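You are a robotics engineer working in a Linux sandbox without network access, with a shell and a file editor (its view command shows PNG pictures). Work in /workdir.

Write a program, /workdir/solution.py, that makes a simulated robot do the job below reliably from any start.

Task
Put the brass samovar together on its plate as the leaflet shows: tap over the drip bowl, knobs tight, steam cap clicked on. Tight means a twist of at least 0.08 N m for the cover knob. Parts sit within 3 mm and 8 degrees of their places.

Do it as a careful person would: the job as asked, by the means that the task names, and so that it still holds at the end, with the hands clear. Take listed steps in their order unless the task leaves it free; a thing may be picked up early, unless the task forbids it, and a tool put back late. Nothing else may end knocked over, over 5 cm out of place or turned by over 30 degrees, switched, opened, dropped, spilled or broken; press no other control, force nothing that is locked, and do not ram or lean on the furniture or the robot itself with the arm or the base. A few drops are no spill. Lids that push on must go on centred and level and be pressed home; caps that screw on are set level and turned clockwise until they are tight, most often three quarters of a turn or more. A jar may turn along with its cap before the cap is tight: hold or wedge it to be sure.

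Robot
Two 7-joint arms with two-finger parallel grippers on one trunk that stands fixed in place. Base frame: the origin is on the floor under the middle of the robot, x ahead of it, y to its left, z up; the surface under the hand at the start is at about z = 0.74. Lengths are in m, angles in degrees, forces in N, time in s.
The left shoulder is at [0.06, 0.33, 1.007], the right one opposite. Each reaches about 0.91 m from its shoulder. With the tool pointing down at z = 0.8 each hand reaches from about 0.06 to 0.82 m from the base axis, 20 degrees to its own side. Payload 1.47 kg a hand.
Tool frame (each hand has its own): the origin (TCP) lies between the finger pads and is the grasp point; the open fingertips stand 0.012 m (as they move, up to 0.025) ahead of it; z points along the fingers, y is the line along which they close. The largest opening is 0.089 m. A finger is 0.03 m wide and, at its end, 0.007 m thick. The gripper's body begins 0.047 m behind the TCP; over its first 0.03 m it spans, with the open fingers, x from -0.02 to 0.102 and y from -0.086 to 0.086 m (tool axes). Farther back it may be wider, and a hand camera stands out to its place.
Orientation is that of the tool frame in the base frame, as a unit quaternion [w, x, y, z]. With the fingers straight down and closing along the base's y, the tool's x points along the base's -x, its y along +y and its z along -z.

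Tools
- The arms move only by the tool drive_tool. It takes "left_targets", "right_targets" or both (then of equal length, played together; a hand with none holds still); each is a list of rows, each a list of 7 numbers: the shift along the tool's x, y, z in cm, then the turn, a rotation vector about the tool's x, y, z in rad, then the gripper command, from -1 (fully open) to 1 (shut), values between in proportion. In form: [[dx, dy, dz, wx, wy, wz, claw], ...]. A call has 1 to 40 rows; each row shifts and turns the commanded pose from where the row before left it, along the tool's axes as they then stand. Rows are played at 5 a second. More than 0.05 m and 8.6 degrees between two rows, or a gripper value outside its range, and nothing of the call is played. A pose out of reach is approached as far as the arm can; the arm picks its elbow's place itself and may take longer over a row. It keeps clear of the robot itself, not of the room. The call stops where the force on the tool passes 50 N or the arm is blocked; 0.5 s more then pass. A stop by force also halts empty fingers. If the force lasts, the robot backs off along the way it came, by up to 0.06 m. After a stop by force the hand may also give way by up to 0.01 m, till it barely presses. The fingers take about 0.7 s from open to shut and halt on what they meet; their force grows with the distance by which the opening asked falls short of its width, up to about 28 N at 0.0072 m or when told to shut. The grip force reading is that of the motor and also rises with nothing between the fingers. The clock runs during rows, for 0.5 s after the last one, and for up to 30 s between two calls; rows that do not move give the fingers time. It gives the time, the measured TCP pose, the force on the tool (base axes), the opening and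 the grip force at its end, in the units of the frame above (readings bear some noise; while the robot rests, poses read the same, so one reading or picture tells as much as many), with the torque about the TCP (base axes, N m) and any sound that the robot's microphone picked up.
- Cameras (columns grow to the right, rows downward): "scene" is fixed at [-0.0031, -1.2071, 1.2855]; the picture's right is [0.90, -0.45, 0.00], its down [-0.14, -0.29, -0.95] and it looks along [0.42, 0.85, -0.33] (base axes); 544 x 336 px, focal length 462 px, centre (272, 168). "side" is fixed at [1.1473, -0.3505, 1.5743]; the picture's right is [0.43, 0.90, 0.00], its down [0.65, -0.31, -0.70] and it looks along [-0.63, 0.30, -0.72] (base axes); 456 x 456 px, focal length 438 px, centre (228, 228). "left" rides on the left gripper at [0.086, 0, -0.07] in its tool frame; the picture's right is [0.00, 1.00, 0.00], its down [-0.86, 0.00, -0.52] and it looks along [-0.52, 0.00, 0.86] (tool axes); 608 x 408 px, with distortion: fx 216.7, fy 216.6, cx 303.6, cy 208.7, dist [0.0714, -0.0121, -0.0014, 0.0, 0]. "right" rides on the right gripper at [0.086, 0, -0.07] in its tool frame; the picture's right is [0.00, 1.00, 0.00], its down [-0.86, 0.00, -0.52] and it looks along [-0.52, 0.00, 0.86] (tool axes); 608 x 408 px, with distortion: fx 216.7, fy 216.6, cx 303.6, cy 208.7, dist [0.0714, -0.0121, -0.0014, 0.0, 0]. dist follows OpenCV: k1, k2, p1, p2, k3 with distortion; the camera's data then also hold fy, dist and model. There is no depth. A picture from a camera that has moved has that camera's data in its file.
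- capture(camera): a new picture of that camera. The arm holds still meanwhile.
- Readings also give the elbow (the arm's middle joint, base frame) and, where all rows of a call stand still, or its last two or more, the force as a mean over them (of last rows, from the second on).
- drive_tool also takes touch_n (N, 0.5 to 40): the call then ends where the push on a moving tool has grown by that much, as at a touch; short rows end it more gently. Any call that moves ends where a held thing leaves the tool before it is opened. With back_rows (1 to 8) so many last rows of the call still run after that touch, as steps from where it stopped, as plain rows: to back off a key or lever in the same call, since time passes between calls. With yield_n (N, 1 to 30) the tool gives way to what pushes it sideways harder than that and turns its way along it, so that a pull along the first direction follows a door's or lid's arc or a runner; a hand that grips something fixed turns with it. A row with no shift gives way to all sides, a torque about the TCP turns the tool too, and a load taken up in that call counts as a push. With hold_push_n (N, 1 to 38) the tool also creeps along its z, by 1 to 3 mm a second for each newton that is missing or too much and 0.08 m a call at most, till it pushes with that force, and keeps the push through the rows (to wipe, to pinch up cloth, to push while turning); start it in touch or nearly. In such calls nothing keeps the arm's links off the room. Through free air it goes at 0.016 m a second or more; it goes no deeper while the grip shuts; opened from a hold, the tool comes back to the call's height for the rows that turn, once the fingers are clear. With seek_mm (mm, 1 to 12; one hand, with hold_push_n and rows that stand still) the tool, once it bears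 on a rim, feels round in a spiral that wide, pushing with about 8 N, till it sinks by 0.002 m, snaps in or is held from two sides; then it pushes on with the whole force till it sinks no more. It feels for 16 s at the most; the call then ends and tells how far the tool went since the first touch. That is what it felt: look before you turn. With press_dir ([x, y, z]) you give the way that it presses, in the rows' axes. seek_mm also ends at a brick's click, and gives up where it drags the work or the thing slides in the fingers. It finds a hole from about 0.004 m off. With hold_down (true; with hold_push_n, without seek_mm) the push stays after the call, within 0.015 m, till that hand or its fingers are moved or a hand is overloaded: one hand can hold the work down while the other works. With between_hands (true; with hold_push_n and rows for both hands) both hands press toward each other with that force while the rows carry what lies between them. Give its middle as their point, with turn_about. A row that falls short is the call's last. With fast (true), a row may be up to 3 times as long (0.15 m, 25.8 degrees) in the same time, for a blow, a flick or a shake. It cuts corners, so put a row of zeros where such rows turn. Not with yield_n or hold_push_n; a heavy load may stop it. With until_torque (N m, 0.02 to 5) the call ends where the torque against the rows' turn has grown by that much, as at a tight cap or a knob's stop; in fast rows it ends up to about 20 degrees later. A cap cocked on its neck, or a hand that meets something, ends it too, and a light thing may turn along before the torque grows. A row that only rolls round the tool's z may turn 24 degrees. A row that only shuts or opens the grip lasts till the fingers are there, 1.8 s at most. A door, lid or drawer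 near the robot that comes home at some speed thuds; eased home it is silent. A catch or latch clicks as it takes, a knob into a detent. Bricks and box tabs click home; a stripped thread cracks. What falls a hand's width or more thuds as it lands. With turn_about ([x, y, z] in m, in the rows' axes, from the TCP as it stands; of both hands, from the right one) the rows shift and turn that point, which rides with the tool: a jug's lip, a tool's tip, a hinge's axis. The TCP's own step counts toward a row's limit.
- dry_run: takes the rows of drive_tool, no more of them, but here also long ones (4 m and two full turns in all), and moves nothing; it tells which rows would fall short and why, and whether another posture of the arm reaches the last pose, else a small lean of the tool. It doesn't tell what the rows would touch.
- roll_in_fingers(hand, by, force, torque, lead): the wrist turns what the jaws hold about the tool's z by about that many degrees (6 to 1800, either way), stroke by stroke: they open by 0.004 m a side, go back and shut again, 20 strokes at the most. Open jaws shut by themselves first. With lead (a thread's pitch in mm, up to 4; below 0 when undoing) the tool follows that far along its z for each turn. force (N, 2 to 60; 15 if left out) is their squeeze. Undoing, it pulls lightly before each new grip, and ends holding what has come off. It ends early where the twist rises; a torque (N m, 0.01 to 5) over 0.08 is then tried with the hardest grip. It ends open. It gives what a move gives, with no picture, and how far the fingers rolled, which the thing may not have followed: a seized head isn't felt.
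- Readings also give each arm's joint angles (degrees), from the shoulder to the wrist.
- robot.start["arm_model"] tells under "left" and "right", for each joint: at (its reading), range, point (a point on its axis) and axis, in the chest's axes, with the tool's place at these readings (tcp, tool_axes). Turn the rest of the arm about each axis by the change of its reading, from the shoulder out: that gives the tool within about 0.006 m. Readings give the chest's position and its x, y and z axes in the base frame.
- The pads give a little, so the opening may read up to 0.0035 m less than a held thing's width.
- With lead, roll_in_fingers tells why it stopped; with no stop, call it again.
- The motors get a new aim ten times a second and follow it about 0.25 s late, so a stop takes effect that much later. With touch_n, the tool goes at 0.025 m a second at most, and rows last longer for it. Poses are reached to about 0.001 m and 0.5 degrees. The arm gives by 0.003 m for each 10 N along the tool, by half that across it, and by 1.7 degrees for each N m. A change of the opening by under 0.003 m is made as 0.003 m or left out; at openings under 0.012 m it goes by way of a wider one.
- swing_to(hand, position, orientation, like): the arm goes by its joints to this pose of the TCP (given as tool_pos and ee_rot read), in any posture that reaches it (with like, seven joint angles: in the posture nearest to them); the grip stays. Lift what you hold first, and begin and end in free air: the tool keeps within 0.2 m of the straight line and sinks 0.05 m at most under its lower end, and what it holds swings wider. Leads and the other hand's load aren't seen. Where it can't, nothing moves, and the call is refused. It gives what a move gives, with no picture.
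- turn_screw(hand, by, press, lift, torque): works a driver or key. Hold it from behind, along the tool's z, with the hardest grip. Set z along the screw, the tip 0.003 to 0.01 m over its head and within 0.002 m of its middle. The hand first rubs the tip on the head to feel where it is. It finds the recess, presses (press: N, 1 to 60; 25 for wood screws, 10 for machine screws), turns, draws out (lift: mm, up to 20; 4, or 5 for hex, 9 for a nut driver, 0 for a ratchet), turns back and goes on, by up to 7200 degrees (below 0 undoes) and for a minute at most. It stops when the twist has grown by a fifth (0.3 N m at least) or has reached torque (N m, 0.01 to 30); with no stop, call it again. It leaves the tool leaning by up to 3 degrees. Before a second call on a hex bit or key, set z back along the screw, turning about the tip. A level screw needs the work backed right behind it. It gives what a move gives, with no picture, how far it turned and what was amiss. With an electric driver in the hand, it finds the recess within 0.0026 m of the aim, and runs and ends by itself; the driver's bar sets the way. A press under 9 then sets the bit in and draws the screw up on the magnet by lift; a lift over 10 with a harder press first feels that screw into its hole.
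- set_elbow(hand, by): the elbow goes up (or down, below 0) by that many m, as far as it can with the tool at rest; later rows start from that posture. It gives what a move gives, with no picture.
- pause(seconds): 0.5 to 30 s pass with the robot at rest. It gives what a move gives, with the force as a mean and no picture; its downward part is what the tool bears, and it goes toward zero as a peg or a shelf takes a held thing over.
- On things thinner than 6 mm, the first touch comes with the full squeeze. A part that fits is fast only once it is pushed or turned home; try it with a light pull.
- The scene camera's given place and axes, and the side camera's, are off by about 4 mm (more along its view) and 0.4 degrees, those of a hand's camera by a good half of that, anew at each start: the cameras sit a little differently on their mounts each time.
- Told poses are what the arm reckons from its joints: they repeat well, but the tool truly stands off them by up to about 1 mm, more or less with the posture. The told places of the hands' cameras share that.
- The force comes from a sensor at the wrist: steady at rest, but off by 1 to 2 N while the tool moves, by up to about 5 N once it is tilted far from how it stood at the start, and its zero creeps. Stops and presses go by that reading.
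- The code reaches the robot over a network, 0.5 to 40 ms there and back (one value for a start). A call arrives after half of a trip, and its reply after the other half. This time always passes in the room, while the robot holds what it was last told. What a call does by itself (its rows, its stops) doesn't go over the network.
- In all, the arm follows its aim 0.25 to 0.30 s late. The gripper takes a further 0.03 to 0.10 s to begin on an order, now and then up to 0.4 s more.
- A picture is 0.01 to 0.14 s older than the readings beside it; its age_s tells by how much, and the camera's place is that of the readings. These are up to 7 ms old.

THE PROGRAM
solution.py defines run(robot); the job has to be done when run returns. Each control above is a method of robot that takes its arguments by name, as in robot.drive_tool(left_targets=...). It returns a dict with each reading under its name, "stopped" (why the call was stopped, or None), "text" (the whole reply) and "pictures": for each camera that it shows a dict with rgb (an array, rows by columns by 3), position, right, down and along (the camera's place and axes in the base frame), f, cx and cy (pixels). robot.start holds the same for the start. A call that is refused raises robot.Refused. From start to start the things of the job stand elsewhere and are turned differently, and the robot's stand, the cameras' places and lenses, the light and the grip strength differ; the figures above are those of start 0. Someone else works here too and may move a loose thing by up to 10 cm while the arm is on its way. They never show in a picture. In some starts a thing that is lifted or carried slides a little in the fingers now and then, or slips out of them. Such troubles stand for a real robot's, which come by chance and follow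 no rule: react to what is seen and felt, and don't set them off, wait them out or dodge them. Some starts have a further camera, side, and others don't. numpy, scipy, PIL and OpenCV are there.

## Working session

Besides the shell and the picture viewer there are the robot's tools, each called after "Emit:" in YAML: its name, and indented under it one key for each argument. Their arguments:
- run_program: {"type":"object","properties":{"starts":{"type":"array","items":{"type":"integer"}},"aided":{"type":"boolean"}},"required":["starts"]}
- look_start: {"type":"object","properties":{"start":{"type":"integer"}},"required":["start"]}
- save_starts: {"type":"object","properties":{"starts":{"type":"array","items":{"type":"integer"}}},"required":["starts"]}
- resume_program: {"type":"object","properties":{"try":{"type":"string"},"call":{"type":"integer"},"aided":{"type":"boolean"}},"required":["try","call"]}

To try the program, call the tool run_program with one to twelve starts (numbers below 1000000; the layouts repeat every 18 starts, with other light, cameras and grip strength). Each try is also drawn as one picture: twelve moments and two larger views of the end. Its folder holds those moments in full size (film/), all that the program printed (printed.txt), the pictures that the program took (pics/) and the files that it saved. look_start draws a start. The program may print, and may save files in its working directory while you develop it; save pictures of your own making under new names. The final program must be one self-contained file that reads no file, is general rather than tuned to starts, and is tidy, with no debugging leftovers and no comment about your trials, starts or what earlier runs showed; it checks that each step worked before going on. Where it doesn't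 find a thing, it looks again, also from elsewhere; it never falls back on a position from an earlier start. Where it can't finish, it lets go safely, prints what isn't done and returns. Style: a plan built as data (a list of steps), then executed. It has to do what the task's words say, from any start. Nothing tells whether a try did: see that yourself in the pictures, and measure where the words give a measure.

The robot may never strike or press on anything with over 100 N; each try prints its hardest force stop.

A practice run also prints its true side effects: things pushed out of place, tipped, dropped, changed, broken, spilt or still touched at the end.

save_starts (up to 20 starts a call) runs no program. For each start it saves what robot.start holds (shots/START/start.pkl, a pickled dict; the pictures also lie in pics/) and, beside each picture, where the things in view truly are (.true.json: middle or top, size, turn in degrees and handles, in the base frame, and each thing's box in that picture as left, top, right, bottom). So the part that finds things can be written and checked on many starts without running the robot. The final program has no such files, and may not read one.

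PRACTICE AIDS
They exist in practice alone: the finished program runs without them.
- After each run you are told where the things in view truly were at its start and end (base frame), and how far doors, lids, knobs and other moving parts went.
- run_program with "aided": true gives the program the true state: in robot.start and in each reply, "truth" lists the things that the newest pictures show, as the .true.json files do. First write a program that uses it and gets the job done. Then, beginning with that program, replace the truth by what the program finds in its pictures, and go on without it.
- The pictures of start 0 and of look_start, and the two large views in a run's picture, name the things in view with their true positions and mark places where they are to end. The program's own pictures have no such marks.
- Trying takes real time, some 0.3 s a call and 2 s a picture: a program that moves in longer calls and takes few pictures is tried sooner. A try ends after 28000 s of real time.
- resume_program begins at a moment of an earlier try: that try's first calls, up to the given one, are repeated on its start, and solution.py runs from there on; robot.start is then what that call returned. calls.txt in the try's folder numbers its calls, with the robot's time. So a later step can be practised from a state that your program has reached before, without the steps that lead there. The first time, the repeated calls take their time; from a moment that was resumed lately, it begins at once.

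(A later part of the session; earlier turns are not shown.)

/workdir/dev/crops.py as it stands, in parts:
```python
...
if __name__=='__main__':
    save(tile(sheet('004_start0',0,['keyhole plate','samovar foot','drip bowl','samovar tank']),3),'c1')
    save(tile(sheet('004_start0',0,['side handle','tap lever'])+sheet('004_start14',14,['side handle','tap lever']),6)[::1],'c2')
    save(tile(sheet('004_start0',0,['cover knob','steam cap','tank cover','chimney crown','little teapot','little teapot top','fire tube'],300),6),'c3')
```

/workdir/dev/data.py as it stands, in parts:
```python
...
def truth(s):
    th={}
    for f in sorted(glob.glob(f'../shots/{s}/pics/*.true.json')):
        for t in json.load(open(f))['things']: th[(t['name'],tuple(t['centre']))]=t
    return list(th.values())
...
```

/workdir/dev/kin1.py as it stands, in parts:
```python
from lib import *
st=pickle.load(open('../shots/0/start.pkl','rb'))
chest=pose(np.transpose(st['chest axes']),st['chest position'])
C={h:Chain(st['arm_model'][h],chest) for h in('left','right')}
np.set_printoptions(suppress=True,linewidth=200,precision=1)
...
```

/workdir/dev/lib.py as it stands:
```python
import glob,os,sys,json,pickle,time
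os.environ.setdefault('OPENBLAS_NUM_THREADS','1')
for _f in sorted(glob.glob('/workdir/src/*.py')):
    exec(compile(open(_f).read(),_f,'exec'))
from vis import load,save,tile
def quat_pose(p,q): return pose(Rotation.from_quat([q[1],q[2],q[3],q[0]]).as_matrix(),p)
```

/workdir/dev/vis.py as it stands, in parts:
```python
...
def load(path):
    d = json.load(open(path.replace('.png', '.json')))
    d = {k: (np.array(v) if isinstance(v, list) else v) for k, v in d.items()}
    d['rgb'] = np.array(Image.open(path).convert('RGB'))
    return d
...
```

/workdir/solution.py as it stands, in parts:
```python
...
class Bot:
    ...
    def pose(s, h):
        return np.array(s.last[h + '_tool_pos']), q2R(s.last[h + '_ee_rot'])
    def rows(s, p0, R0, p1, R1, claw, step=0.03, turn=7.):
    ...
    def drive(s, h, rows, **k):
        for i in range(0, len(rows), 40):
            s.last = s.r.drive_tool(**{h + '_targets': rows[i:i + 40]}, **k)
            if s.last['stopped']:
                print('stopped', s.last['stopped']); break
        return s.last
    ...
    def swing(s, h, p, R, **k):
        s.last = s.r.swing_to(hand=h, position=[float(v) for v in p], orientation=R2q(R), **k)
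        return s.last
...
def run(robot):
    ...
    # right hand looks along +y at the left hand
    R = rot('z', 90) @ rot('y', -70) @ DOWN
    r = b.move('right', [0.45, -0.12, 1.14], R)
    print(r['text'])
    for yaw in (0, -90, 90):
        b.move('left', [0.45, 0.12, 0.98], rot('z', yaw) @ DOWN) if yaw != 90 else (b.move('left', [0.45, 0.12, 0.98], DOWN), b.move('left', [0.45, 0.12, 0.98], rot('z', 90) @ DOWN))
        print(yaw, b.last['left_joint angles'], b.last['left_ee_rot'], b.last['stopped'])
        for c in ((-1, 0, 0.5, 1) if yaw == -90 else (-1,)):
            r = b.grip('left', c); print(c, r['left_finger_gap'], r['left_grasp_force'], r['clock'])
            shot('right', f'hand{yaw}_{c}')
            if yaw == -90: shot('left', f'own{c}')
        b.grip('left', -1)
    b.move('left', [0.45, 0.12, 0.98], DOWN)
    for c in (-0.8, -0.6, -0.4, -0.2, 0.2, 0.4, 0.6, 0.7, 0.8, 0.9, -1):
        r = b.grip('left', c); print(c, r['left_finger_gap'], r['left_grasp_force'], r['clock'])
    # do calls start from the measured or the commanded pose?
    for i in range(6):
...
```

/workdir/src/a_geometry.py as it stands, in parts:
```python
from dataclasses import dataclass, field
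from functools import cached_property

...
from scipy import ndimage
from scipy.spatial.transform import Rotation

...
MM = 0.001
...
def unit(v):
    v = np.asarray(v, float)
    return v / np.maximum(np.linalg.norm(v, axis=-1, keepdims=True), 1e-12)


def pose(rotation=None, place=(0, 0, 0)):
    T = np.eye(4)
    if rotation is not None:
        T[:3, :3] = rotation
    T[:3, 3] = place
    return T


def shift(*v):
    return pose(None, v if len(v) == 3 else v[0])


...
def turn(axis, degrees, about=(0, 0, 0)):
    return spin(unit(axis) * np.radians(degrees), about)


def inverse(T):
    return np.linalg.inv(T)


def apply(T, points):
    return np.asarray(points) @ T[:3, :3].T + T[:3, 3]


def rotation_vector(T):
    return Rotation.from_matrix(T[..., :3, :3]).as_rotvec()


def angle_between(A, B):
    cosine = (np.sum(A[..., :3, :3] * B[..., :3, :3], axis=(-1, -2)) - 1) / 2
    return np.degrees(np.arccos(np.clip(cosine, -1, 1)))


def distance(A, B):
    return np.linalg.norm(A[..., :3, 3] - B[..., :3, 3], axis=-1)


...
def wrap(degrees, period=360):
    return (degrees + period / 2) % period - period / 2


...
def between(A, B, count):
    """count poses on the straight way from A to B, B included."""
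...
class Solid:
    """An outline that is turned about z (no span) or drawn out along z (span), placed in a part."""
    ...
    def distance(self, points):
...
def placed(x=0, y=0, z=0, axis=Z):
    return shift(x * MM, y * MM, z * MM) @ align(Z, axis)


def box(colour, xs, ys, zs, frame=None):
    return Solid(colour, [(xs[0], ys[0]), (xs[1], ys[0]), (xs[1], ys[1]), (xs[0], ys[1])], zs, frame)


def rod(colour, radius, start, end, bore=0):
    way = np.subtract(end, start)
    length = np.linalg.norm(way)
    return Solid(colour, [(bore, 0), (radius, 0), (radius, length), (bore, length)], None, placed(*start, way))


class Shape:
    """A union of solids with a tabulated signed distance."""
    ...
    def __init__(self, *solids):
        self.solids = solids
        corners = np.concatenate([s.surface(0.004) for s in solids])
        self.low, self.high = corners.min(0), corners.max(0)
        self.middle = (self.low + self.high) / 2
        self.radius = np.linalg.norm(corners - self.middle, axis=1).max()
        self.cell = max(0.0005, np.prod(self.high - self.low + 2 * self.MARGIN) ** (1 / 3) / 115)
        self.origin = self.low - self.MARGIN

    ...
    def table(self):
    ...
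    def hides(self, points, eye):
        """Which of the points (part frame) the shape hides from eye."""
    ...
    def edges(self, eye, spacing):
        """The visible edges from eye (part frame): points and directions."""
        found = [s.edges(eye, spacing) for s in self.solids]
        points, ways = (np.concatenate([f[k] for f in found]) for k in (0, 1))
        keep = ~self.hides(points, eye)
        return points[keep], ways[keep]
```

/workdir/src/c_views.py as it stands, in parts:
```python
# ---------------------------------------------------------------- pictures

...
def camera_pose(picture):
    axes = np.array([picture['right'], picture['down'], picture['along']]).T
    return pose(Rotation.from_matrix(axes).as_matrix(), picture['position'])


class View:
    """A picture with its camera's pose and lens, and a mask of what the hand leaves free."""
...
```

View /workdir/v/o1.png

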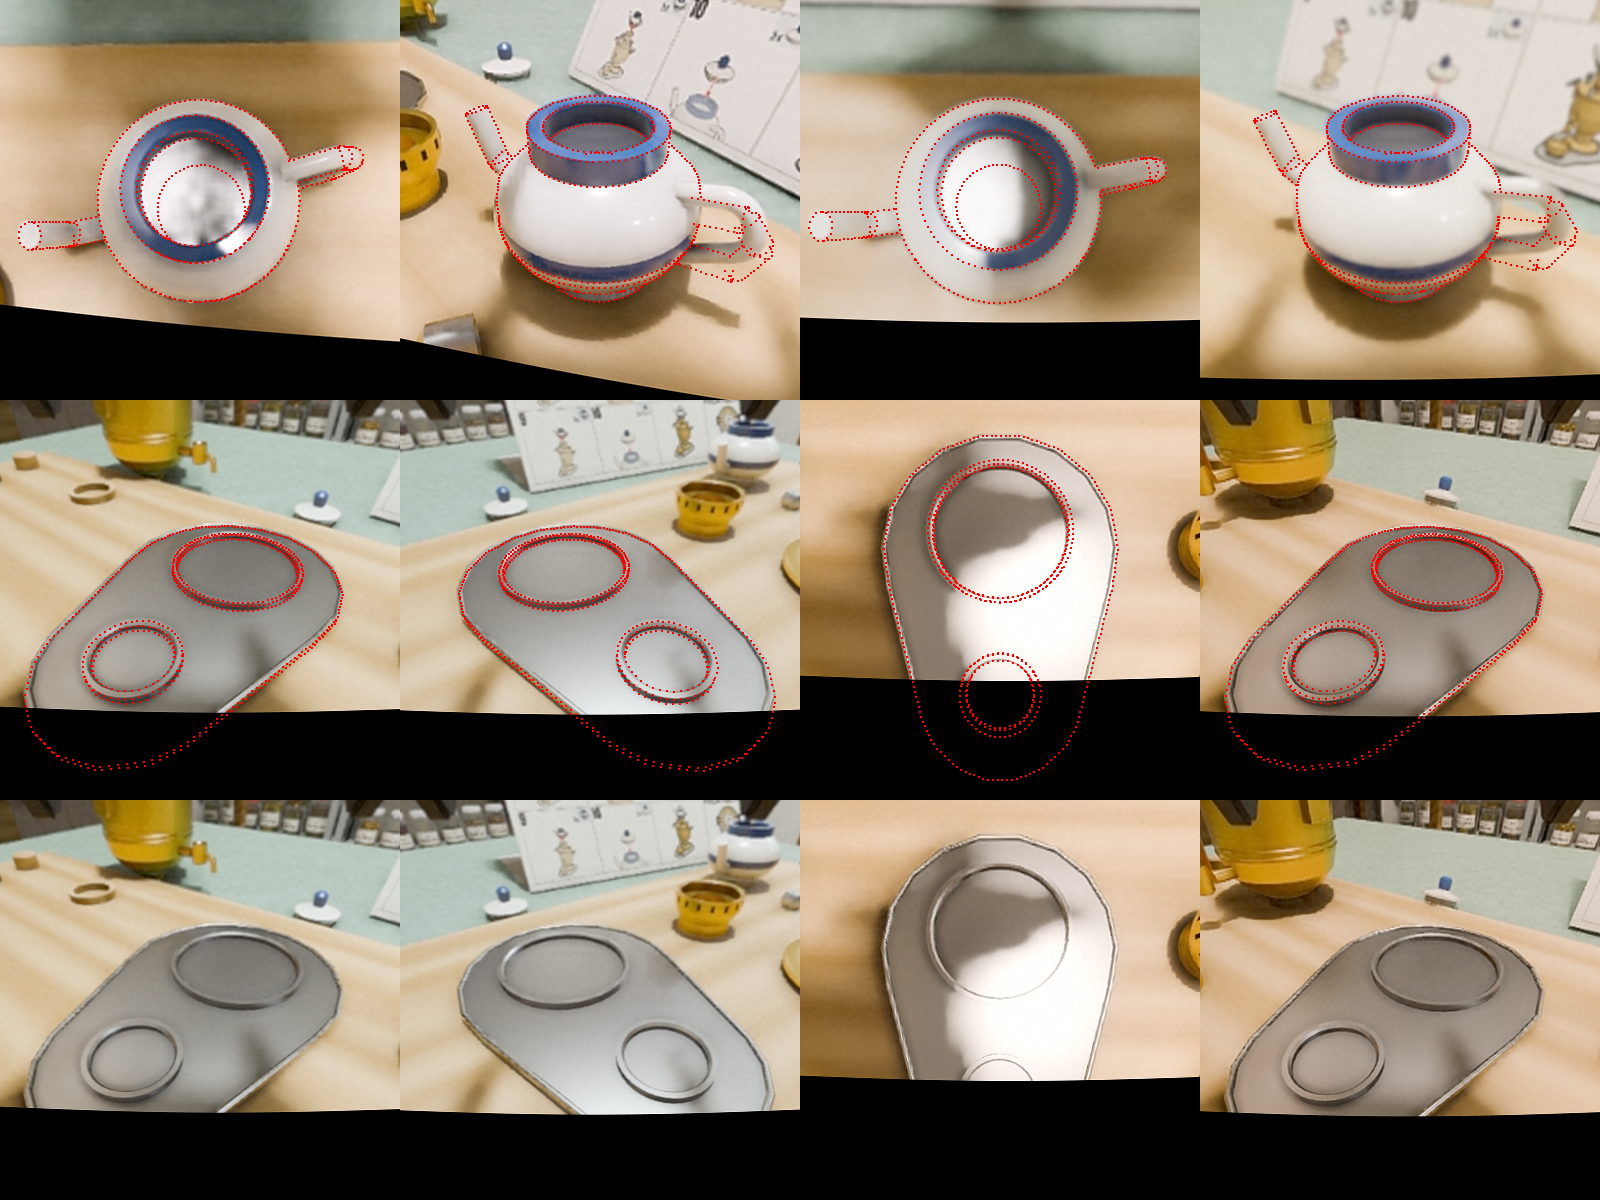

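```bash
cd /workdir/dev && python3 - <<'E'
from data import *
np.set_printoptions(precision=4,suppress=True,linewidth=150)
s=pickle.load(open('../shots/0/start.pkl','rb'))
m=s['arm_model']['left']
for k in m: print(k,np.array(m[k]).tolist())
print(s['chest position'])
for i in range(18):
    t={x['name']:x for x in truth(i)}
    s=pickle.load(open(f'../shots/{i}/start.pkl','rb'))
    p=t['keyhole plate']['centre']
    print(i,'tower',round(p[0]+.047,3),p[1],'tank',t['samovar tank']['centre'],t['samovar tank']['yaw'],t['samovar tank']['tilt'],'tube',t['fire tube']['centre'],t['fire tube']['yaw'],'leaf',np.round(np.subtract(t['samovar leaflet']['centre'],p)[:2],3),t['samovar leaflet']['yaw'],list(s['pictures'])[-1],np.round(s['chest position'],3))
E
```

```text
at [13.58, 4.06, 16.8, 98.15, -1.17, 77.98, -149.51]
range [[-175.0, 175.0], [-116.0, 118.0], [-175.0, 175.0], [-3.0, 181.0], [-175.0, 175.0], [-95.0, 178.0], [-175.0, 175.0]]
point [[0.06, 0.33, 0.0], [0.06, 0.33, 0.0], [0.0802, 0.3251, 0.2923], [0.1253, 0.2986, 0.2887], [0.4285, 0.1213, 0.293], [0.4285, 0.1213, 0.293], [0.4938, 0.0827, 0.196]]
axis [[0.0, 0.0, -1.0], [0.2348, 0.972, 0.0], [-0.0689, 0.0166, -0.9975], [0.5049, 0.8629, -0.0205], [-0.8419, 0.4976, 0.2086], [0.5087, 0.8609, -0.0006], [0.0006, 0.0003, 1.0]]
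slides [False, False, False, False, False, False, False]
tcp [0.4937, 0.0826, 0.0462]
tool_axes [[-1.0, 0.0015, 0.0006], [0.0015, 1.0, -0.0003], [-0.0006, -0.0003, -1.0]]
[0.0, -0.0001, 1.0069]
0 tower 0.53 -0.02 tank [0.684, 0.185, 0.802] -3.0 0 tube [0.458, 0.52, 0.76] 0.0 leaf [ 0.308 -0.28 ] -98.0 side [ 0.    -0.     1.007]
1 tower 0.58 0.03 tank [0.75, 0.122, 0.802] -9.0 0 tube [0.613, 0.35, 0.822] 51.0 leaf [ 0.333 -0.247] -87.0 side [-0.    -0.     1.007]Traceback (most recent call last):
  File "<stdin>", line 11, in <module>
KeyError: 'samovar leaflet'
```

View /workdir/v/h1.png

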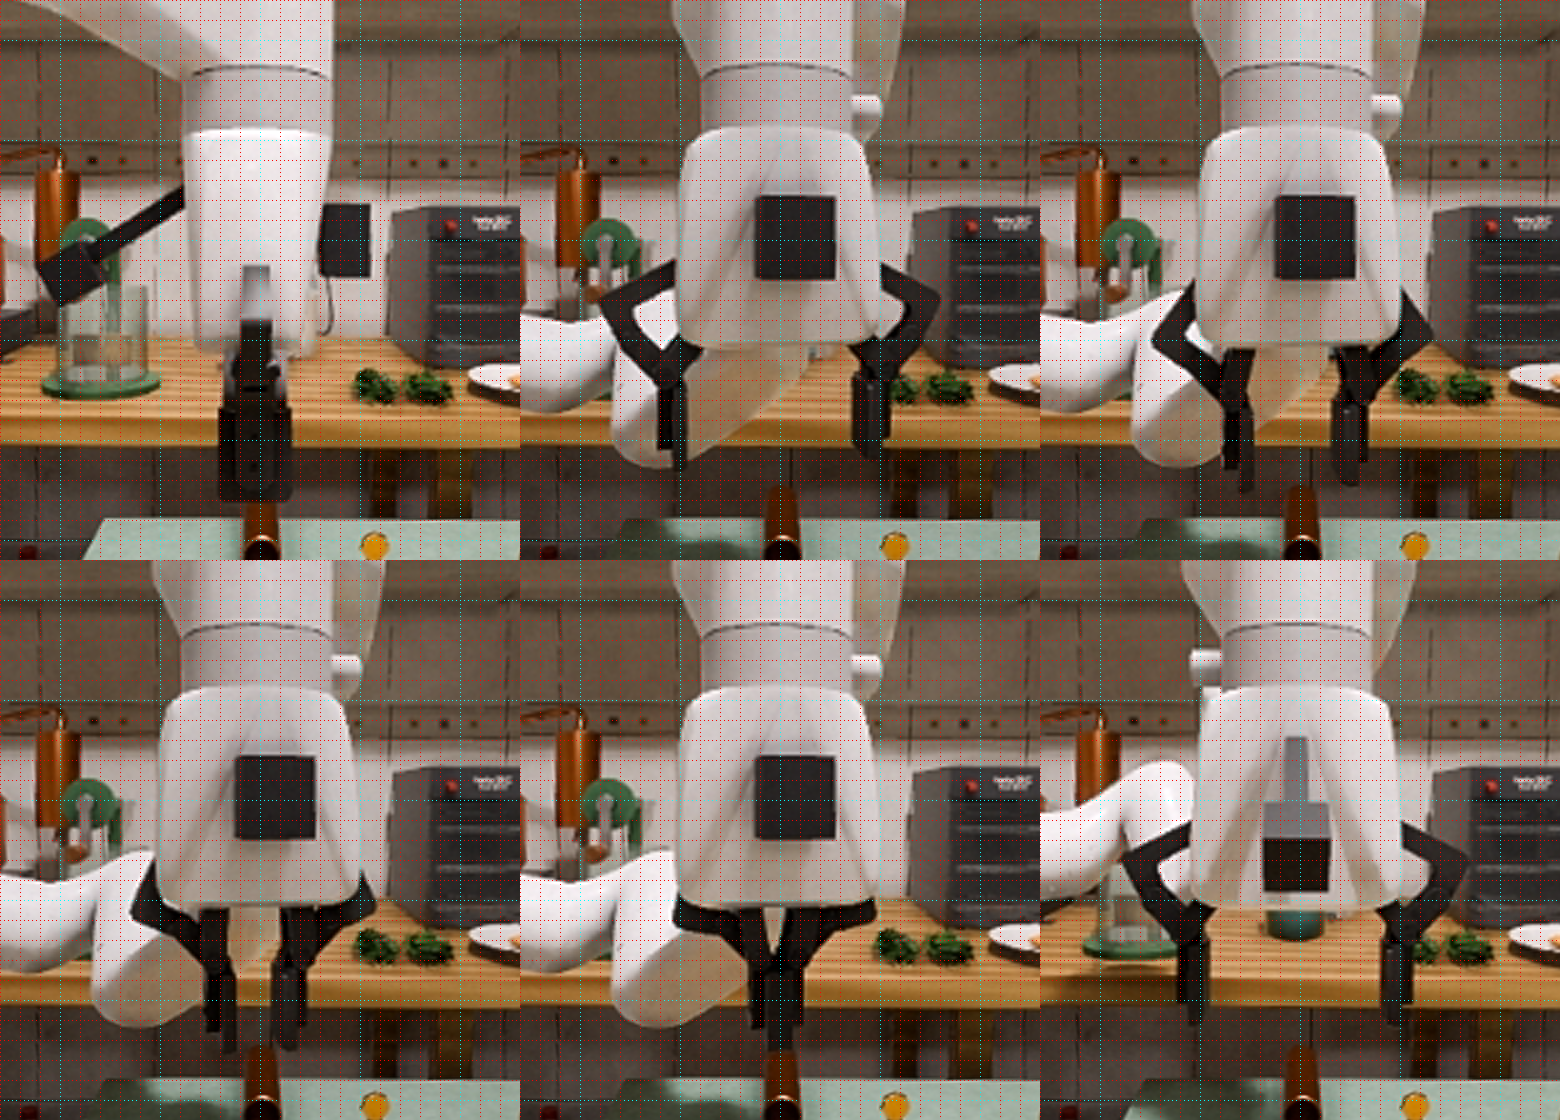

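```bash
cd /workdir/src && git mv 2>/dev/null; mv b_hand.py c_hand.py; mv c_views.py d_views.py; python3 - <<'E'
s=open('a_geometry.py').read()
s=s.replace("""        keep = ~self.hides(points, eye)
        return points[keep], ways[keep]""","""        keep = ~self.hides(points, eye) & (self.distance(points) > -0.4 * self.cell)
        return points[keep], ways[keep]""")
s=s.replace("** (1 / 3) / 115)","** (1 / 3) / 105)")
s=s.replace("from scipy.spatial.transform import Rotation","from scipy.spatial import cKDTree\nfrom scipy.spatial.distance import cdist\nfrom scipy.spatial.transform import Rotation")
s=s.replace('''def apply(T, points):
    return np.asarray(points) @ T[:3, :3].T + T[:3, 3]
''','''def apply(T, points):
    return np.asarray(points) @ T[:3, :3].T + T[:3, 3]


def apply_each(poses, points):
    return points @ poses[:, :3, :3].transpose(0, 2, 1) + poses[:, None, :3, 3]


def frame(y, z, place):
    """The pose with this z axis and, as nearly as can be, this y axis."""
    x = unit(np.cross(y, z))
    return pose(np.array([x, np.cross(unit(z), x), unit(z)]).T, place)
''')
open('a_geometry.py','w').write(s)
E
cat > b_parts.py <<'E'
# ---------------------------------------------------------------- the parts (millimetres)
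# Each stands on its origin as it does in the finished samovar, whose tap points along -x.

FLAT_IN_YZ = pose(np.array([[0, 0, 1], [1, 0, 0], [0, 1, 0.0]]))
FLAT_IN_XZ = pose(np.array([[1, 0, 0], [0, 0, -1], [0, 1, 0.0]]))


def mirrored(half):
    return half + [(a, -b) for a, b in half[::-1]]


def rods(colour, radius, corners):
    return [rod(colour, radius, a, b) for a, b in zip(corners, corners[1:])]


def side_socket(frame):
    walls = [((-11.5, 11.5), (68.3, 71)), ((-11.5, 11.5), (59, 62.7)),
             ((-11.5, -9.3), (62.7, 68.3)), ((9.3, 11.5), (62.7, 68.3))]
    return [box('brass', xs, ys, (85.4, 106), frame) for xs, ys in walls]


PLATE = Shape(
    Solid('steel', mirrored([(69.6, 14.5), (59.2, 42), (40.2, 63.5), (17, 76.3), (-10.9, 80.9), (-39.3, 76.4),
                             (-130.1, 50.8), (-144.5, 42.9), (-158.7, 26.9), (-165.4, 9.5)]), (0, 3.6)),
    rod('steel', 49.4, (0, 0, 3.6), (0, 0, 7.7), 46.4), rod('steel', 26.3, (-110, 0, 3.6), (-110, 0, 7.7), 22.5))
FOOT = Shape(Solid('brass', [(0, 0), (45, 0), (45, 7.6), (33, 13), (24, 19.7), (24, 36), (27, 50), (21.9, 50),
                             (20.6, 48.4), (20.6, 37), (0, 37)]))
BOWL = Shape(Solid('brass', [(0, 0), (21.4, 0), (21.4, 5), (19, 8), (36, 20), (36, 34), (32.8, 34), (32.8, 22.3),
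                             (19, 7), (0, 7)]))
TANK = Shape(
    Solid('brass', [(0, 0), (20, 0), (20, 12), (27, 12), (44, 23), (54.3, 35.4), (59.8, 54.8), (59.8, 125), (57, 125),
                    (57, 55), (51, 36), (41, 27), (29, 23.7), (22, 23.7), (20.7, 22.4), (20.7, 14), (0, 14)]),
    *side_socket(turn(Z, 0)), *side_socket(turn(Z, 180)),
    rod('brass', 5.8, (-56, 0, 44.7), (-80, 0, 44.7)), rod('brass', 9.4, (-89, 0, 35.7), (-89, 0, 57.7), 6.6),
    *rods('brass', 3.9, [(-98, 0, 45.2), (-109.4, 0, 42.7), (-112.3, 0, 28.3)]))
HANDLE = Shape(
    Solid('brass', [(-1.7, 0), (1.7, 0), (1.7, 21.6), (16, 21.8), (16, 25.4), (-1.7, 25.4)], (-7.7, 7.7), FLAT_IN_XZ),
    Solid('black', [(0, -25), (4.4, -25), (6.6, -22.9), (6.6, 22.9), (4.4, 25), (0, 25)], None, placed(20.7, 0, 26.6, Y)))
LEVER = Shape(
    Solid('brass', [(0, 0), (4.9, 0), (4.9, 17.8), (8, 17.8), (8, 21.3), (0, 21.3)]),
    Solid('brass', [(3, 20.5), (14.9, 33), (11, 44), (0, 50), (-11, 44), (-14.9, 33), (-3, 20.5)], (-2.7, 2.7), FLAT_IN_YZ))
TUBE = Shape(rod('copper', 20, (0, 0, 0), (0, 0, 140), 18.3))
COVER = Shape(
    Solid('brass', [(20.4, 7.5), (52, 5), (52, 0), (56.3, 0), (56.3, 5), (61, 5), (61, 8), (24.7, 10.5), (24.7, 23),
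                    (20.4, 23)]),
    rod('steel', 2.4, (0, 46.5, 9), (0, 46.5, 20.3)), rod('steel', 2.4, (0, -46.5, 9), (0, -46.5, 20.3)),
    rod('brass', 4.9, (-43.3, 0, 9), (-43.3, 0, 17.1)))
CAP = Shape(Solid('steel', [(0, 9), (5.3, 9), (5.3, 1.5), (6.3, 0), (8.5, 0), (8.5, 16), (2.9, 21), (0, 21)]))
KNOB = Shape(Solid('black', [(0, 12), (3.3, 12), (3.3, 0), (6.3, 0), (6.3, 12.2), (10.5, 15.9), (10.5, 25.8),
                             (6.8, 30), (0, 30)]))
CROWN = Shape(Solid('brass', [(20.5, 0), (24, 0), (24, 11.4), (30, 23.2), (30, 36), (27.7, 36), (26.5, 34.5),
                              (26.5, 26), (16.8, 26), (16.8, 12), (20.5, 12)]))
POT = Shape(
    Solid('white', [(0, 0), (25.5, 0), (25.5, 6), (31.4, 13), (37, 20), (40, 27), (41, 34), (40.6, 40), (38.6, 45.5),
                    (33.4, 52), (25.6, 58.5), (19.9, 58.5), (34, 45), (37, 34), (32, 20), (22, 9), (0, 9)]),
    rod('blue', 25.6, (0, 0, 58.5), (0, 0, 68), 19.9), rod('blue', 41.3, (0, 0, 31), (0, 0, 37), 39),
    *rods('white', 5, [(0, 39, 28.2), (0, 53.7, 36.5), (0, 62.1, 59.1)]),
    *rods('white', 4, [(0, -34, 50), (0, -56, 52), (0, -64, 42), (0, -57, 31), (0, -39, 25)]))
LID = Shape(Solid('white', [(0, 0), (19, 0), (19, 7), (24, 7), (24, 10), (7, 16.1), (0, 16.1)]),
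            Solid('blue', [(0, 16.1), (6.1, 16.1), (7.4, 27.8), (3.9, 31), (0, 31)]))
E
cat > c_hand.py <<'E'
# ---------------------------------------------------------------- the hand and the arm

OPEN = 0.0889
DOWN = pose(np.diag([-1.0, 1.0, -1.0]))


def fingertip(gap):
    """How far the fingertips stand ahead of the TCP at this opening."""
    return np.sqrt(0.055 ** 2 - (0.035465 - (OPEN - gap) / 2) ** 2) - 0.030


def balls(rows):
    """Rows of x, y, z and radius, from millimetres."""
    return np.array(rows, float) * MM


# One finger: y counts from its pad, z from its tip.
FINGER = balls([(x, y, z, 1.5) for y, z in ((1.5, -1.5), (5.8, -1.5), (5.8, -6.5)) for x in np.linspace(-13.5, 13.5, 7)]
               + [(x, y, z, 1.5) for y, zs in ((1.5, range(-7, -44, -6)), (11.5, range(-12, -44, -7)))
                  for z in zs for x in np.linspace(-13.5, 13.5, 5)])
HAND_BODY = balls([(x, y, -59, 13) for x in (-15, 15) for y in range(-40, 41, 16)]
                  + [(0, y, z, r) for y in (-22, 22) for z, r in ((-78, 33), (-100, 36), (-125, 36))]
                  + [(0, 0, -150, 45), (0, 0, -175, 54), (-43, 0, -91, 25), (-43, 0, -109, 25), (96, 0, -84, 27),
                     (72, 0, -100, 14), (55, 0, -110, 14)])


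@cache
def hand_balls(gap):
    """Balls that stand for the hand at this opening (tool frame); the fingers' come first."""
    neck = np.array([0, gap / 2 + 0.012, fingertip(gap) - 0.053, 0.012])
    corner = np.array([0, 0.042 + 0.405 * gap, -0.04 - 0.35 * gap, 0.012])
    links = np.r_[np.linspace(neck, corner, 4), [(corner + (0, 0.045, -0.088, 0.012)) / 2]]
    finger = FINGER + (0, gap / 2, fingertip(gap), 0)
    return np.r_[finger, finger * (1, -1, 1, 1), links, links * (1, -1, 1, 1), HAND_BODY]


class Chain:
    """The kinematics of one arm in the base frame; joint angles in degrees, in batches."""

    EASY = np.array([0, 10, 0, 80, 0, 55, 0.0])
    SCOPE = np.array([110, 90, 55, 110, 150, 110, 400.0])
    MARGIN = 8

    def __init__(self, model, chest):
        self.zero = np.array(model['at'])
        self.low, self.high = np.array(model['range']).T
        self.high[3] = min(self.high[3], 157)
        self.points = apply(chest, model['point'])
        self.axes = unit(np.array(model['axis']) @ chest[:3, :3].T)
        self.tool = chest @ pose(Rotation.from_matrix(np.transpose(model['tool_axes'])).as_matrix(), model['tcp'])
        self.skew = np.cross(np.eye(3), self.axes[:, None])
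        spread = np.array([110, 70, 45, 68, 165, 100, 0])
        self.seeds = self.EASY + np.random.default_rng(0).uniform(-1, 1, (12000, 7)) * spread
        self.seed_tools = np.concatenate([self.forward(part)[0] for part in np.split(self.seeds, 12)])
        self.seed_tree = cKDTree(self.features(self.seed_tools))

    @staticmethod
    def features(tools):
        return np.c_[tools[:, :3, 3] - 0.2 * tools[:, :3, 2], 0.2 * tools[:, :3, 2]]

    def forward(self, joints):
        """Tool poses, and the points and axes of all joints."""
        angles = np.radians(joints - self.zero)[..., None, None]
        links = np.zeros((len(joints), 7, 4, 4))
        links[..., :3, :3] = np.eye(3) + np.sin(angles) * self.skew + (1 - np.cos(angles)) * (self.skew @ self.skew)
        links[..., :3, 3] = self.points - np.einsum('njab,jb->nja', links[..., :3, :3], self.points)
        links[..., 3, 3] = 1
        for j in range(1, 7):
            links[:, j] = links[:, j - 1] @ links[:, j]
        points = np.einsum('njab,jb->nja', links[..., :3, :3], self.points) + links[..., :3, 3]
        return links[:, 6] @ self.tool, points, np.einsum('njab,jb->nja', links[..., :3, :3], self.axes)

    def step(self, joints, targets, damping=1e-4, wish=0):
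        """The joint motion toward the targets that is nearest to wish; how far off they are; the arm's agility."""
        tools, points, axes = self.forward(joints)
        relative = targets[:, :3, :3] @ tools[:, :3, :3].transpose(0, 2, 1)
        error = np.c_[targets[:, :3, 3] - tools[:, :3, 3], 0.2 * Rotation.from_matrix(relative, assume_valid=True).as_rotvec()]
        slopes = np.concatenate([np.cross(axes, tools[:, None, :3, 3] - points), 0.2 * axes], 2)
        normal = np.linalg.inv(slopes.transpose(0, 2, 1) @ slopes + damping * np.eye(6))
        wish = np.radians(wish + 0 * joints)
        motion = wish + (slopes @ normal @ (error - np.einsum('nj,njk->nk', wish, slopes))[..., None])[..., 0]
        return np.degrees(motion), np.linalg.norm(error, axis=1), np.trace(normal, axis1=1, axis2=2) ** -0.5

    def crowding(self, joints):
        """How far each joint has gone into the last 30 degrees of its range, with the sign of that end."""
        return np.maximum(joints - self.high + 30, 0) + np.minimum(joints - self.low - 30, 0)

    def strain(self, joints):
        return np.sum(((joints - self.EASY) / self.SCOPE) ** 2 + (self.crowding(joints) / 25) ** 2, -1)

    def follow(self, joints, targets, rounds=4):
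        """Move to nearby targets as the robot itself does; tells too where that goes well."""
        for _ in range(rounds):
            motion, miss, agility = self.step(joints, targets)
            joints = joints + motion * np.minimum(1, 15 / np.maximum(abs(motion).max(1, keepdims=True), 1e-9))
        inside = np.all((joints > self.low + self.MARGIN) & (joints < self.high - self.MARGIN), 1)
        return joints, inside & (miss < 0.001) & (agility > 0.025)

    def solve(self, targets, tries=3):
        """Easy postures for the targets: the joints, and the number of the target that each reaches."""
        nearest = self.seed_tree.query(self.features(targets), tries)[1].ravel()
        which = np.repeat(np.arange(len(targets)), tries)
        targets, joints = targets[which], self.seeds[nearest]
        roll = inverse(self.seed_tools[nearest]) @ targets
        sense = np.sign(self.axes[6] @ self.tool[:3, 2])
        joints[:, 6] += sense * np.degrees(np.arctan2(roll[:, 1, 0] - roll[:, 0, 1], roll[:, 0, 0] + roll[:, 1, 1]))
        for _ in range(10):
            joints = wrap(joints)
            wish = -1200 * (joints - self.EASY) / self.SCOPE ** 2 - 0.5 * self.crowding(joints)
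            motion = self.step(joints, targets, 1e-3, wish)[0]
            joints = joints + motion * np.minimum(1, 30 / np.maximum(abs(motion).max(1, keepdims=True), 1e-9))
        joints, good = self.follow(wrap(joints), targets, 3)
        return joints[good], which[good]

    LIMB_RADII = np.array([85] * 5 + [85, 75, 65, 60, 58, 58, 60, 55]) * MM

    def limbs(self, joints):
        """Tool poses and the middles of balls along the upper arm (five), forearm and wrist."""
        tools, points, axes = self.forward(joints)
        shoulder, elbow, wrist = points[:, 1], points[:, 3], points[:, 5]
        bend = wrist + axes[:, 4] * np.sum((elbow - wrist) * axes[:, 4], 1, keepdims=True) * 0.8
        corner = tools[:, :3, 3] - 0.245 * tools[:, :3, 2]
        middles = np.r_[np.linspace(shoulder, elbow, 5), [(elbow + bend) / 2], np.linspace(bend, wrist, 5),
                        [corner, corner + 0.04 * tools[:, :3, 2]]]
        return tools, middles.transpose(1, 0, 2)
E
sed -i 's/from functools import cached_property/from functools import cache, cached_property/' a_geometry.py
cd ../dev; cat > k2.py <<'E'
from data import *
np.set_printoptions(precision=2,suppress=True,linewidth=150)
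s=pickle.load(open('../shots/0/start.pkl','rb'))
chest=pose(np.array(s['chest axes']).T,s['chest position'])
t=time.time(); C={h:Chain(s['arm_model'][h],chest) for h in('left','right')}; print(time.time()-t)
for i in range(18):
    t={x['name']:x for x in truth(i)}
    p=t['keyhole plate']['centre']; out=[]
    for h in C:
      for dy,z in((.0465,.965),(-.0465,.965),(0,1.06)):
        T=np.array([shift(p[0]+.047,p[1]+dy,z)@turn(Z,a)@DOWN for a in range(0,360,30)])
        q,w=C[h].solve(T); out.append(len(set(w)))
    print(i,round(p[0]+.047,3),p[1],out,'tank',t['samovar tank']['centre'],t['samovar tank']['yaw'],t['samovar tank']['tilt'],'leaf',np.round(np.subtract(t['samovar leaflet']['centre'],p)[:2],3) if 'samovar leaflet' in t else None)
c=C['left']; rng=np.random.default_rng(1)
Q=c.EASY+rng.uniform(-1,1,(1000,7))*[80,50,40,55,140,70,160]; T=c.forward(Q)[0]
t=time.time(); q,w=c.solve(T); print(len(set(w)),len(w),time.time()-t, c.strain(q).mean(), c.strain(Q).mean())
for S in(PLATE,FOOT,TANK,POT,KNOB):
    t=time.time(); print(S.table.shape,S.cell,time.time()-t)
E
python3 k2.py
```

```text
0.0987699031829834Traceback (most recent call last):
  File "/workdir/dev/k2.py", line 12, in <module>
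    q,w=C[h].solve(T); out.append(len(set(w)))
        ~~~~~~~~~~^^^
  File "/workdir/src/c_hand.py", line 110, in solve
    motion = self.step(joints, targets, 1e-3, wish)[0]
             ~~~~~~~~~^^^^^^^^^^^^^^^^^^^^^^^^^^^^^
  File "/workdir/src/c_hand.py", line 77, in step
    error = np.c_[targets[:, :3, 3] - tools[:, :3, 3], 0.2 * Rotation.from_matrix(relative, assume_valid=True).as_rotvec()]
                                                             ~~~~~~~~~~~~~~~~~~~~^^^^^^^^^^^^^^^^^^^^^^^^^^^^^
  File "scipy/spatial/transform/_rotation.pyx", line 1014, in scipy.spatial.transform._rotation.Rotation.from_matrix
TypeError: from_matrix() got an unexpected keyword argument 'assume_valid'
```

```bash
cd /workdir/src && python3 - <<'E'
s=open('c_hand.py').read()
s=s.replace("""        error = np.c_[targets[:, :3, 3] - tools[:, :3, 3], 0.2 * Rotation.from_matrix(relative, assume_valid=True).as_rotvec()]
""","""        axis = relative[:, (2, 0, 1), (1, 2, 0)] - relative[:, (1, 2, 0), (2, 0, 1)]
        angle = np.radians(angle_between(targets, tools))[:, None]
        error = np.c_[targets[:, :3, 3] - tools[:, :3, 3], 0.2 * unit(axis) * angle]
""")
open('c_hand.py','w').write(s)
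E
cd ../dev; python3 k2.py
```

```text
0.09924006462097168
0 0.53 -0.02 [11, 12, 11, 11, 11, 11] tank [0.684, 0.185, 0.802] -3.0 0 leaf [ 0.31 -0.28]
1 0.58 0.03 [11, 11, 11, 11, 11, 11] tank [0.75, 0.122, 0.802] -9.0 0 leaf [ 0.33 -0.25]
2 0.68 -0.07 [0, 0, 0, 0, 12, 0] tank [0.863, 0.149, 0.791] 18.0 43 leaf None
3 0.53 0.13 [11, 11, 11, 0, 12, 0] tank [0.64, 0.378, 0.814] 130.0 0 leaf None
4 0.68 -0.07 [0, 0, 0, 0, 12, 0] tank [0.801, 0.153, 0.802] -80.0 0 leaf None
5 0.58 0.03 [11, 11, 11, 11, 11, 11] tank [0.658, 0.26, 0.814] -131.0 0 leaf None
6 0.48 0.08 [11, 11, 11, 11, 12, 12] tank [0.631, 0.317, 0.803] 168.0 1 leaf None
7 0.58 -0.07 [11, 0, 0, 11, 11, 11] tank [0.739, 0.16, 0.802] -55.0 0 leaf None
8 0.63 0.03 [11, 11, 0, 0, 11, 0] tank [0.73, 0.242, 0.814] -36.0 0 leaf None
9 0.63 0.13 [12, 11, 11, 0, 0, 0] tank [0.814, 0.414, 0.802] 120.0 0 leaf None
10 0.63 -0.02 [11, 0, 0, 11, 11, 0] tank [0.7, 0.235, 0.814] -96.0 0 leaf None
11 0.536 -0.022 [11, 12, 11, 11, 11, 11] tank [0.693, 0.173, 0.802] -13.0 0 leaf None
12 0.53 -0.02 [11, 12, 11, 11, 11, 11] tank [0.649, 0.201, 0.804] -61.0 1 leaf None
13 0.573 -0.077 [11, 0, 0, 11, 11, 11] tank [0.753, 0.082, 0.791] 16.0 43 leaf None
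14 0.53 0.03 [11, 11, 11, 12, 11, 11] tank [0.537, 0.245, 0.814] -90.0 0 leaf None
15 0.615 0.083 [11, 11, 11, 0, 11, 0] tank [0.766, 0.275, 0.802] 176.0 0 leaf None
16 0.525 -0.078 [11, 12, 12, 11, 11, 11] tank [0.694, 0.114, 0.802] 175.0 0 leaf None
17 0.68 -0.02 [0, 0, 0, 0, 11, 0] tank [0.858, 0.208, 0.802] 64.0 0 leaf None
845 2268 0.20587658882141113 0.9252601892621344 1.0387893319044905
(260, 185, 26) 0.0009703505186044086 0.534264326095581
(124, 124, 78) 0.0008618645317730897 0.27361035346984863
(125, 104, 93) 0.0015443052825676214 0.36665773391723633
(98, 148, 84) 0.0010232152824272726 0.5016953945159912
(75, 75, 93) 0.0005 0.0913536548614502
```

```bash
cd /workdir/src && cat > f_room.py <<'E'
# ---------------------------------------------------------------- keeping clear

FAR = 0.04


class Setback(Exception):
    """A move or a check did not come out as meant."""


class Room:
    """The table, the counter on its left, the robot's mast and the things whose places are known."""

    def __init__(self):
        self.table = 0.74
        self.counter = 0.52
        self.things = []

    def clearance(self, middles, radii, skip=()):
        """For each set of balls (sets, balls, 3), its least distance from anything, up to FAR."""
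        x, y, z = np.moveaxis(middles, -1, 0)
        fixed = np.minimum(np.minimum(z - self.table, np.hypot(x, y) - 0.05), np.maximum(self.counter - y, z - 1.25))
        least = np.minimum((fixed - radii).min(1), FAR)
        low, high = middles.min(1), middles.max(1)
        for thing in self.things:
            if thing.at is None or thing in skip:
                continue
            shape = thing.kind.shape
            half = (shape.high - shape.low) / 2
            reach = abs(thing.at[:3, :3]) @ half + FAR + radii.max()
            rows = np.flatnonzero(np.all((high > thing.middle - reach) & (low < thing.middle + reach), 1))
            local = apply(inverse(thing.at), middles[rows])
            i, j = np.nonzero((abs(local - shape.middle) - half).max(-1) < FAR + radii)
            np.minimum.at(least, rows[i], shape.distance(local[i, j]) - radii[j])
        return least

    def hand_clearance(self, tools, gap, skip=()):
        hand = hand_balls(round(gap, 3))
        return np.concatenate([self.clearance(apply_each(tools[i:i + 300], hand[:, :3]), hand[:, 3], skip)
                               for i in range(0, len(tools), 300)] + [[]])


def ball_clearance(middles, radii, others):
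    """For each set of balls, its least distance from the other balls (rows of x, y, z, radius), up to FAR."""
    least = np.full(len(middles), FAR)
    for group in np.array_split(others, len(others) // 40 + 1):
        low, high = (group[:, :3] - group[:, 3:]).min(0), (group[:, :3] + group[:, 3:]).max(0)
        i, j = np.nonzero(np.maximum(low - middles, middles - high).max(-1) < FAR + radii)
        np.minimum.at(least, i, (cdist(middles[i, j], group[:, :3]) - group[:, 3]).min(1) - radii[j])
    return least
E
cat > g_arm.py <<'E'
# ---------------------------------------------------------------- moving one arm

class Link:
    """The robot and its latest readings."""

    def __init__(self, robot):
        self.robot = robot
        self.readings = robot.start

    def call(self, control, **arguments):
        try:
            self.readings = getattr(self.robot, control)(**arguments)
        except self.robot.Refused as refusal:
            raise Setback(f'{control} was refused: {refusal}') from None
        return self.readings


class Arm:
    """One arm with its hand and camera, and the thing that it holds (load)."""

    def __init__(self, link, room, side):
        self.link, self.room, self.side = link, room, side
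        start = link.readings
        self.chain = Chain(start['arm_model'][side], pose(np.transpose(start['chest axes']), start['chest position']))
        self.shoulder = self.chain.points[1]
        self.outward = np.sign(self.shoulder[1])
        self.other = None
        self.claw = -1.0
        self.load = self.in_hand = None
        self.told_mount = inverse(self.tool) @ camera_pose(start['pictures'][side])
        self.mount = MOUNT

    def reading(self, name):
        return np.array(self.link.readings[f'{self.side}_{name}'], float)

    @property
    def tool(self):
        return pose(Rotation.from_quat(self.reading('ee_rot'), scalar_first=True).as_matrix(), self.reading('tool_pos'))

    @property
    def joints(self):
        return self.reading('joint angles')

    @property
    def gap(self):
        return round(float(self.reading('finger_gap')), 3)

    # ---- what it takes up room with

    def hand_and_load(self):
        hand = hand_balls(self.gap)
        if self.load is None:
            return hand
        skin = apply(self.in_hand, self.load.kind.skin)
        return np.r_[hand, np.c_[skin, np.zeros(len(skin))]]

    def body(self, joints=None):
        """All its balls in the base frame."""
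        tools, limbs = self.chain.limbs((self.joints if joints is None else joints)[None])
        hand = self.hand_and_load()
        return np.r_[self.column(), np.c_[limbs[0], Chain.LIMB_RADII], np.c_[apply(tools[0], hand[:, :3]), hand[:, 3]]]

    def column(self):
        return np.array([(*self.shoulder - Z * drop, 0.08) for drop in (0.08, 0.16, 0.24)])

    def limb_clearance(self, joints):
        """How far the arm's links keep from the room, and the hand from its own arm."""
        tools, limbs = self.chain.limbs(joints)
        least = self.room.clearance(limbs[:, 3:], Chain.LIMB_RADII[3:], [self.load])
        hand = balls([(0, -45, -10, 30), (0, 45, -10, 30), (0, 0, -80, 55), (96, 0, -84, 27), (-43, 0, -100, 25)])
        middles = apply_each(tools, hand[:, :3])
        own = np.linalg.norm(middles[:, :, None] - limbs[:, None, :10], axis=-1) - hand[:, 3:] - Chain.LIMB_RADII[:10]
        least = np.minimum(least, own.min((1, 2)))
        return np.minimum(least, ball_clearance(np.c_['1', middles, limbs[:, 9:]], np.r_[hand[:, 3], Chain.LIMB_RADII[9:]],
                                                self.column()))

    def clearance(self, joints, others=None):
        """The least distance of the whole arm and its load from the room, itself and the other arm."""
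        tools, limbs = self.chain.limbs(joints)
        hand = self.hand_and_load()
        middles = apply_each(tools, hand[:, :3])
        others = self.other.body() if others is None else others
        return np.minimum.reduce([self.limb_clearance(joints), ball_clearance(middles, hand[:, 3], others),
                                  self.room.clearance(middles, hand[:, 3], [self.load, self.other.load]),
                                  ball_clearance(limbs, Chain.LIMB_RADII, others)])

    # ---- long moves, by the joints

    def waypoints(self, ends, count, rng):
        """Postures that a way between two postures may lead over: mostly higher and nearer to the shoulder."""
        tools = self.chain.forward(ends)[0]
        raised, joints = [], ends
        for height in (0.04, 0.09, 0.15, 0.22, 0.3):
            targets = tools.copy()
            targets[:, :3, 3] += height * (Z + 2 * height * unit((self.shoulder - tools[:, :3, 3]) * (1, 1, 0)))
            joints, good = self.chain.follow(joints, targets)
            raised += list(joints[good])
        raised += [end - np.eye(7)[1] * back for end in ends for back in (15, 35)]
        mixed = ends[0] + rng.uniform(0, 1, (count, 1)) * (ends[1] - ends[0])
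        mixed += rng.uniform(0, 0.7, (count, 1)) * (Chain.EASY - mixed) * (0, 1, 1, 1, 1, 1, 0)
        mixed += rng.normal(0, 14, (count, 7)) - np.eye(7)[1] * rng.uniform(0, 40, (count, 1))
        found = np.clip(np.r_[raised, mixed], self.chain.low + 10, self.chain.high - 10)
        return found[self.clearance(found) > 0.025]

    def stretch(self, a, b):
        """Postures on the straight way from a to b, close enough for nothing to slip between them."""
        return np.linspace(a, b, int(abs(b - a) @ (0.7, 0.7, 0.5, 0.5, 0.3, 0.3, 0.15) / 1.1) + 3)

    def route(self, goal):
        """The corners of a free way to the goal posture, or None."""
        nodes, rng = np.array([self.joints, goal]), np.random.default_rng(1)
        wanted = np.minimum(0.7 * self.clearance(nodes), 0.022)
        tilts = self.load_tilts(nodes)
        free = {}

        def passable(i, j):
            if (i, j) not in free:
                way = self.stretch(nodes[i], nodes[j])
                tips = self.chain.forward(way)[0]
                need = np.minimum(0.022, (wanted + 0.1 * distance(tips[:, None], ends)).min(1))
                free[i, j] = self.load_tilts(way).max() < tilts.max() + 25 and np.all(self.clearance(way) > need - 1e-3)
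            return free[i, j]

        ends = self.chain.forward(nodes)[0]
        for count in (0, 12, 30, 60):
            if count:
                nodes = np.r_[nodes, self.waypoints(nodes[:2], count, rng)]
            costs = cdist(nodes, nodes, 'euclidean', w=(2, 2, 1, 1, 0.5, 0.5, 0.25)) + 40
            for _ in range(2 * count + 1):
                for (i, j), good in free.items():
                    costs[i, j] *= good
                before = dijkstra(costs, indices=0, return_predecessors=True)[1]
                if before[1] < 0:
                    break
                way = [1]
                while way[0]:
                    way.insert(0, before[way[0]])
                if all(passable(i, j) for i, j in zip(way, way[1:])):
                    return nodes[way[1:]]
        return None

    def load_tilts(self, joints):
        if self.load is None:
            return np.zeros(len(joints))
        return np.degrees(np.arccos(np.clip((self.chain.forward(joints)[0] @ self.in_hand)[:, 2, 2], -1, 1)))

    def swing(self, goal):
        """Go straight in joint space, in legs that bend and sag little."""
        way = np.linspace(self.joints, goal, 21)
        tools = self.chain.forward(way)[0]
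        places = tools[:, :3, 3]
        bend = np.linalg.norm(places - np.linspace(places[0], places[-1], 21), axis=1).max()
        if bend > 0.15 or places[:, 2].min() < places[[0, -1], 2].min() - 0.035:
            self.swing(way[10])
            self.swing(goal)
            return
        orientation = Rotation.from_matrix(tools[-1, :3, :3]).as_quat(scalar_first=True)
        reply = self.link.call('swing_to', hand=self.side, position=places[-1].tolist(),
                               orientation=orientation.tolist(), like=goal.tolist())
        self.carry()
        if reply['stopped']:
            raise Setback(f"the {self.side} arm was stopped: {reply['stopped']}")

    def travel(self, goal):
        if abs(goal - self.joints).max() < 1:
            return
        corners = self.route(goal)
        if corners is None:
            raise Setback(f'no free way for the {self.side} arm')
        for corner in corners:
            self.swing(corner)

    def postures(self, targets, margin=0.02):
        """Postures for these tool poses that keep clear, the easiest and nearest first; and their targets' numbers."""
        joints, which = self.chain.solve(targets, 3 if len(targets) > 20 else 10)
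        good = self.clearance(joints) > margin if len(joints) else []
        joints, which = joints[good], which[good]
        order = np.argsort(self.chain.strain(joints) + self.effort(joints))
        return joints[order], which[order]

    def effort(self, joints, start=None):
        return abs(joints - (self.joints if start is None else start)) @ (2, 2, 2, 2, 2, 2, 1) / 500

    # ---- short moves, along straight lines

    def drive(self, poses, **options):
        """Lead the tool through these poses; the reply of the last call."""
        steps = inverse(np.r_[[self.tool], poses[:-1]]) @ poses
        rows = np.c_[100 * steps[:, :3, 3], rotation_vector(steps), np.full(len(steps), self.claw)].tolist()
        for first in range(0, len(rows), 40):
            reply = self.link.call('drive_tool', **{f'{self.side}_targets': rows[first:first + 40]}, **options)
            self.carry()
            if reply['stopped']:
                break
        return reply

    def glide(self, target, step=0.015, **options):
        count = max(distance(self.tool, target) / step, angle_between(self.tool, target) / 6)
        return self.drive(between(self.tool, target, int(count) + 1), **options)

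    def settle(self, target, step=0.015):
        """Glide to the target and take up what error is left."""
        for _ in range(3):
            if distance(self.tool, target) < 0.0003 and angle_between(self.tool, target) < 0.25:
                return
            reply = self.glide(target, step)
            if reply['stopped']:
                raise Setback(f"the {self.side} hand was stopped: {reply['stopped']}")
        if distance(self.tool, target) > 0.002:
            raise Setback(f'the {self.side} hand fell short')

    def set_gap(self, gap):
        """Drive the fingers to this opening; 0 grips."""
        self.claw = float(np.clip(1 - 2 * gap / OPEN, -1, 1))
        self.link.call('drive_tool', **{f'{self.side}_targets': [[0, 0, 0, 0, 0, 0, self.claw]]})

    def carry(self):
        if self.load is not None:
            self.load.at = self.tool @ self.in_hand

    # ---- its camera

    def picture(self):
        return self.link.robot.capture(camera=self.side)['pictures'][self.side]

    def view(self, picture):
        tool = camera_pose(picture) @ inverse(self.told_mount)
        view = View(picture, tool @ self.mount)
        view.tool = tool
        return view

    def aimed(self, eye, target, up):
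        """The tool pose that puts the camera at eye, with target a little above the picture's middle."""
        along = unit(np.subtract(target, eye))
        return frame(-np.asarray(up), along, eye) @ turn(X, -12) @ inverse(self.mount)
E
sed -i 's/from scipy.spatial import cKDTree/from scipy.sparse.csgraph import dijkstra\nfrom scipy.spatial import cKDTree/' a_geometry.py
cd ../dev && cat > build.sh <<'E'
#!/bin/bash
# usage: build.sh [extra files]; concatenates src and the extras into solution.py
cd /workdir; out=solution.py; : > $out
for f in src/*.py "$@"; do cat $f >> $out; printf '\n\n' >> $out; done
python3 -c "import ast;ast.parse(open('/workdir/solution.py').read())"
E
chmod +x build.sh
cat > e4.py <<'E'
import pickle,time
def run(robot):
    link=Link(robot); room=Room(); L,R=Arm(link,room,'left'),Arm(link,room,'right'); L.other,R.other=R,L
    np.set_printoptions(precision=1,suppress=True,linewidth=150)
    log=[]
    def go(a,q):
        t=time.time(); c0=link.readings['clock']; q0=a.joints; a.travel(q)
        print(a.side,q0,'->',q,'got',a.joints,'t',round(link.readings['clock']-c0,1),round(time.time()-t,1)); log.append((c0,link.readings['clock'],q0,a.joints))
    q,w=R.postures(np.array([shift(.3,-.45,1.15)@turn(Z,a)@DOWN for a in(90,)])); go(R,q[0])
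    for q in([-10,-10,0,90,0,90,140],[35,-10,10,90,-80,50,-140],[-10,-15,-20,80,80,30,100],[0,-20,0,80,0,90,0],[5,-15,0,85,0,90,10]):
        go(L,np.array(q,float))
    print(link.readings['text'])
    pickle.dump(log,open('log.pkl','wb'))
E
./build.sh dev/e4.py
```

```text
(no output)
```

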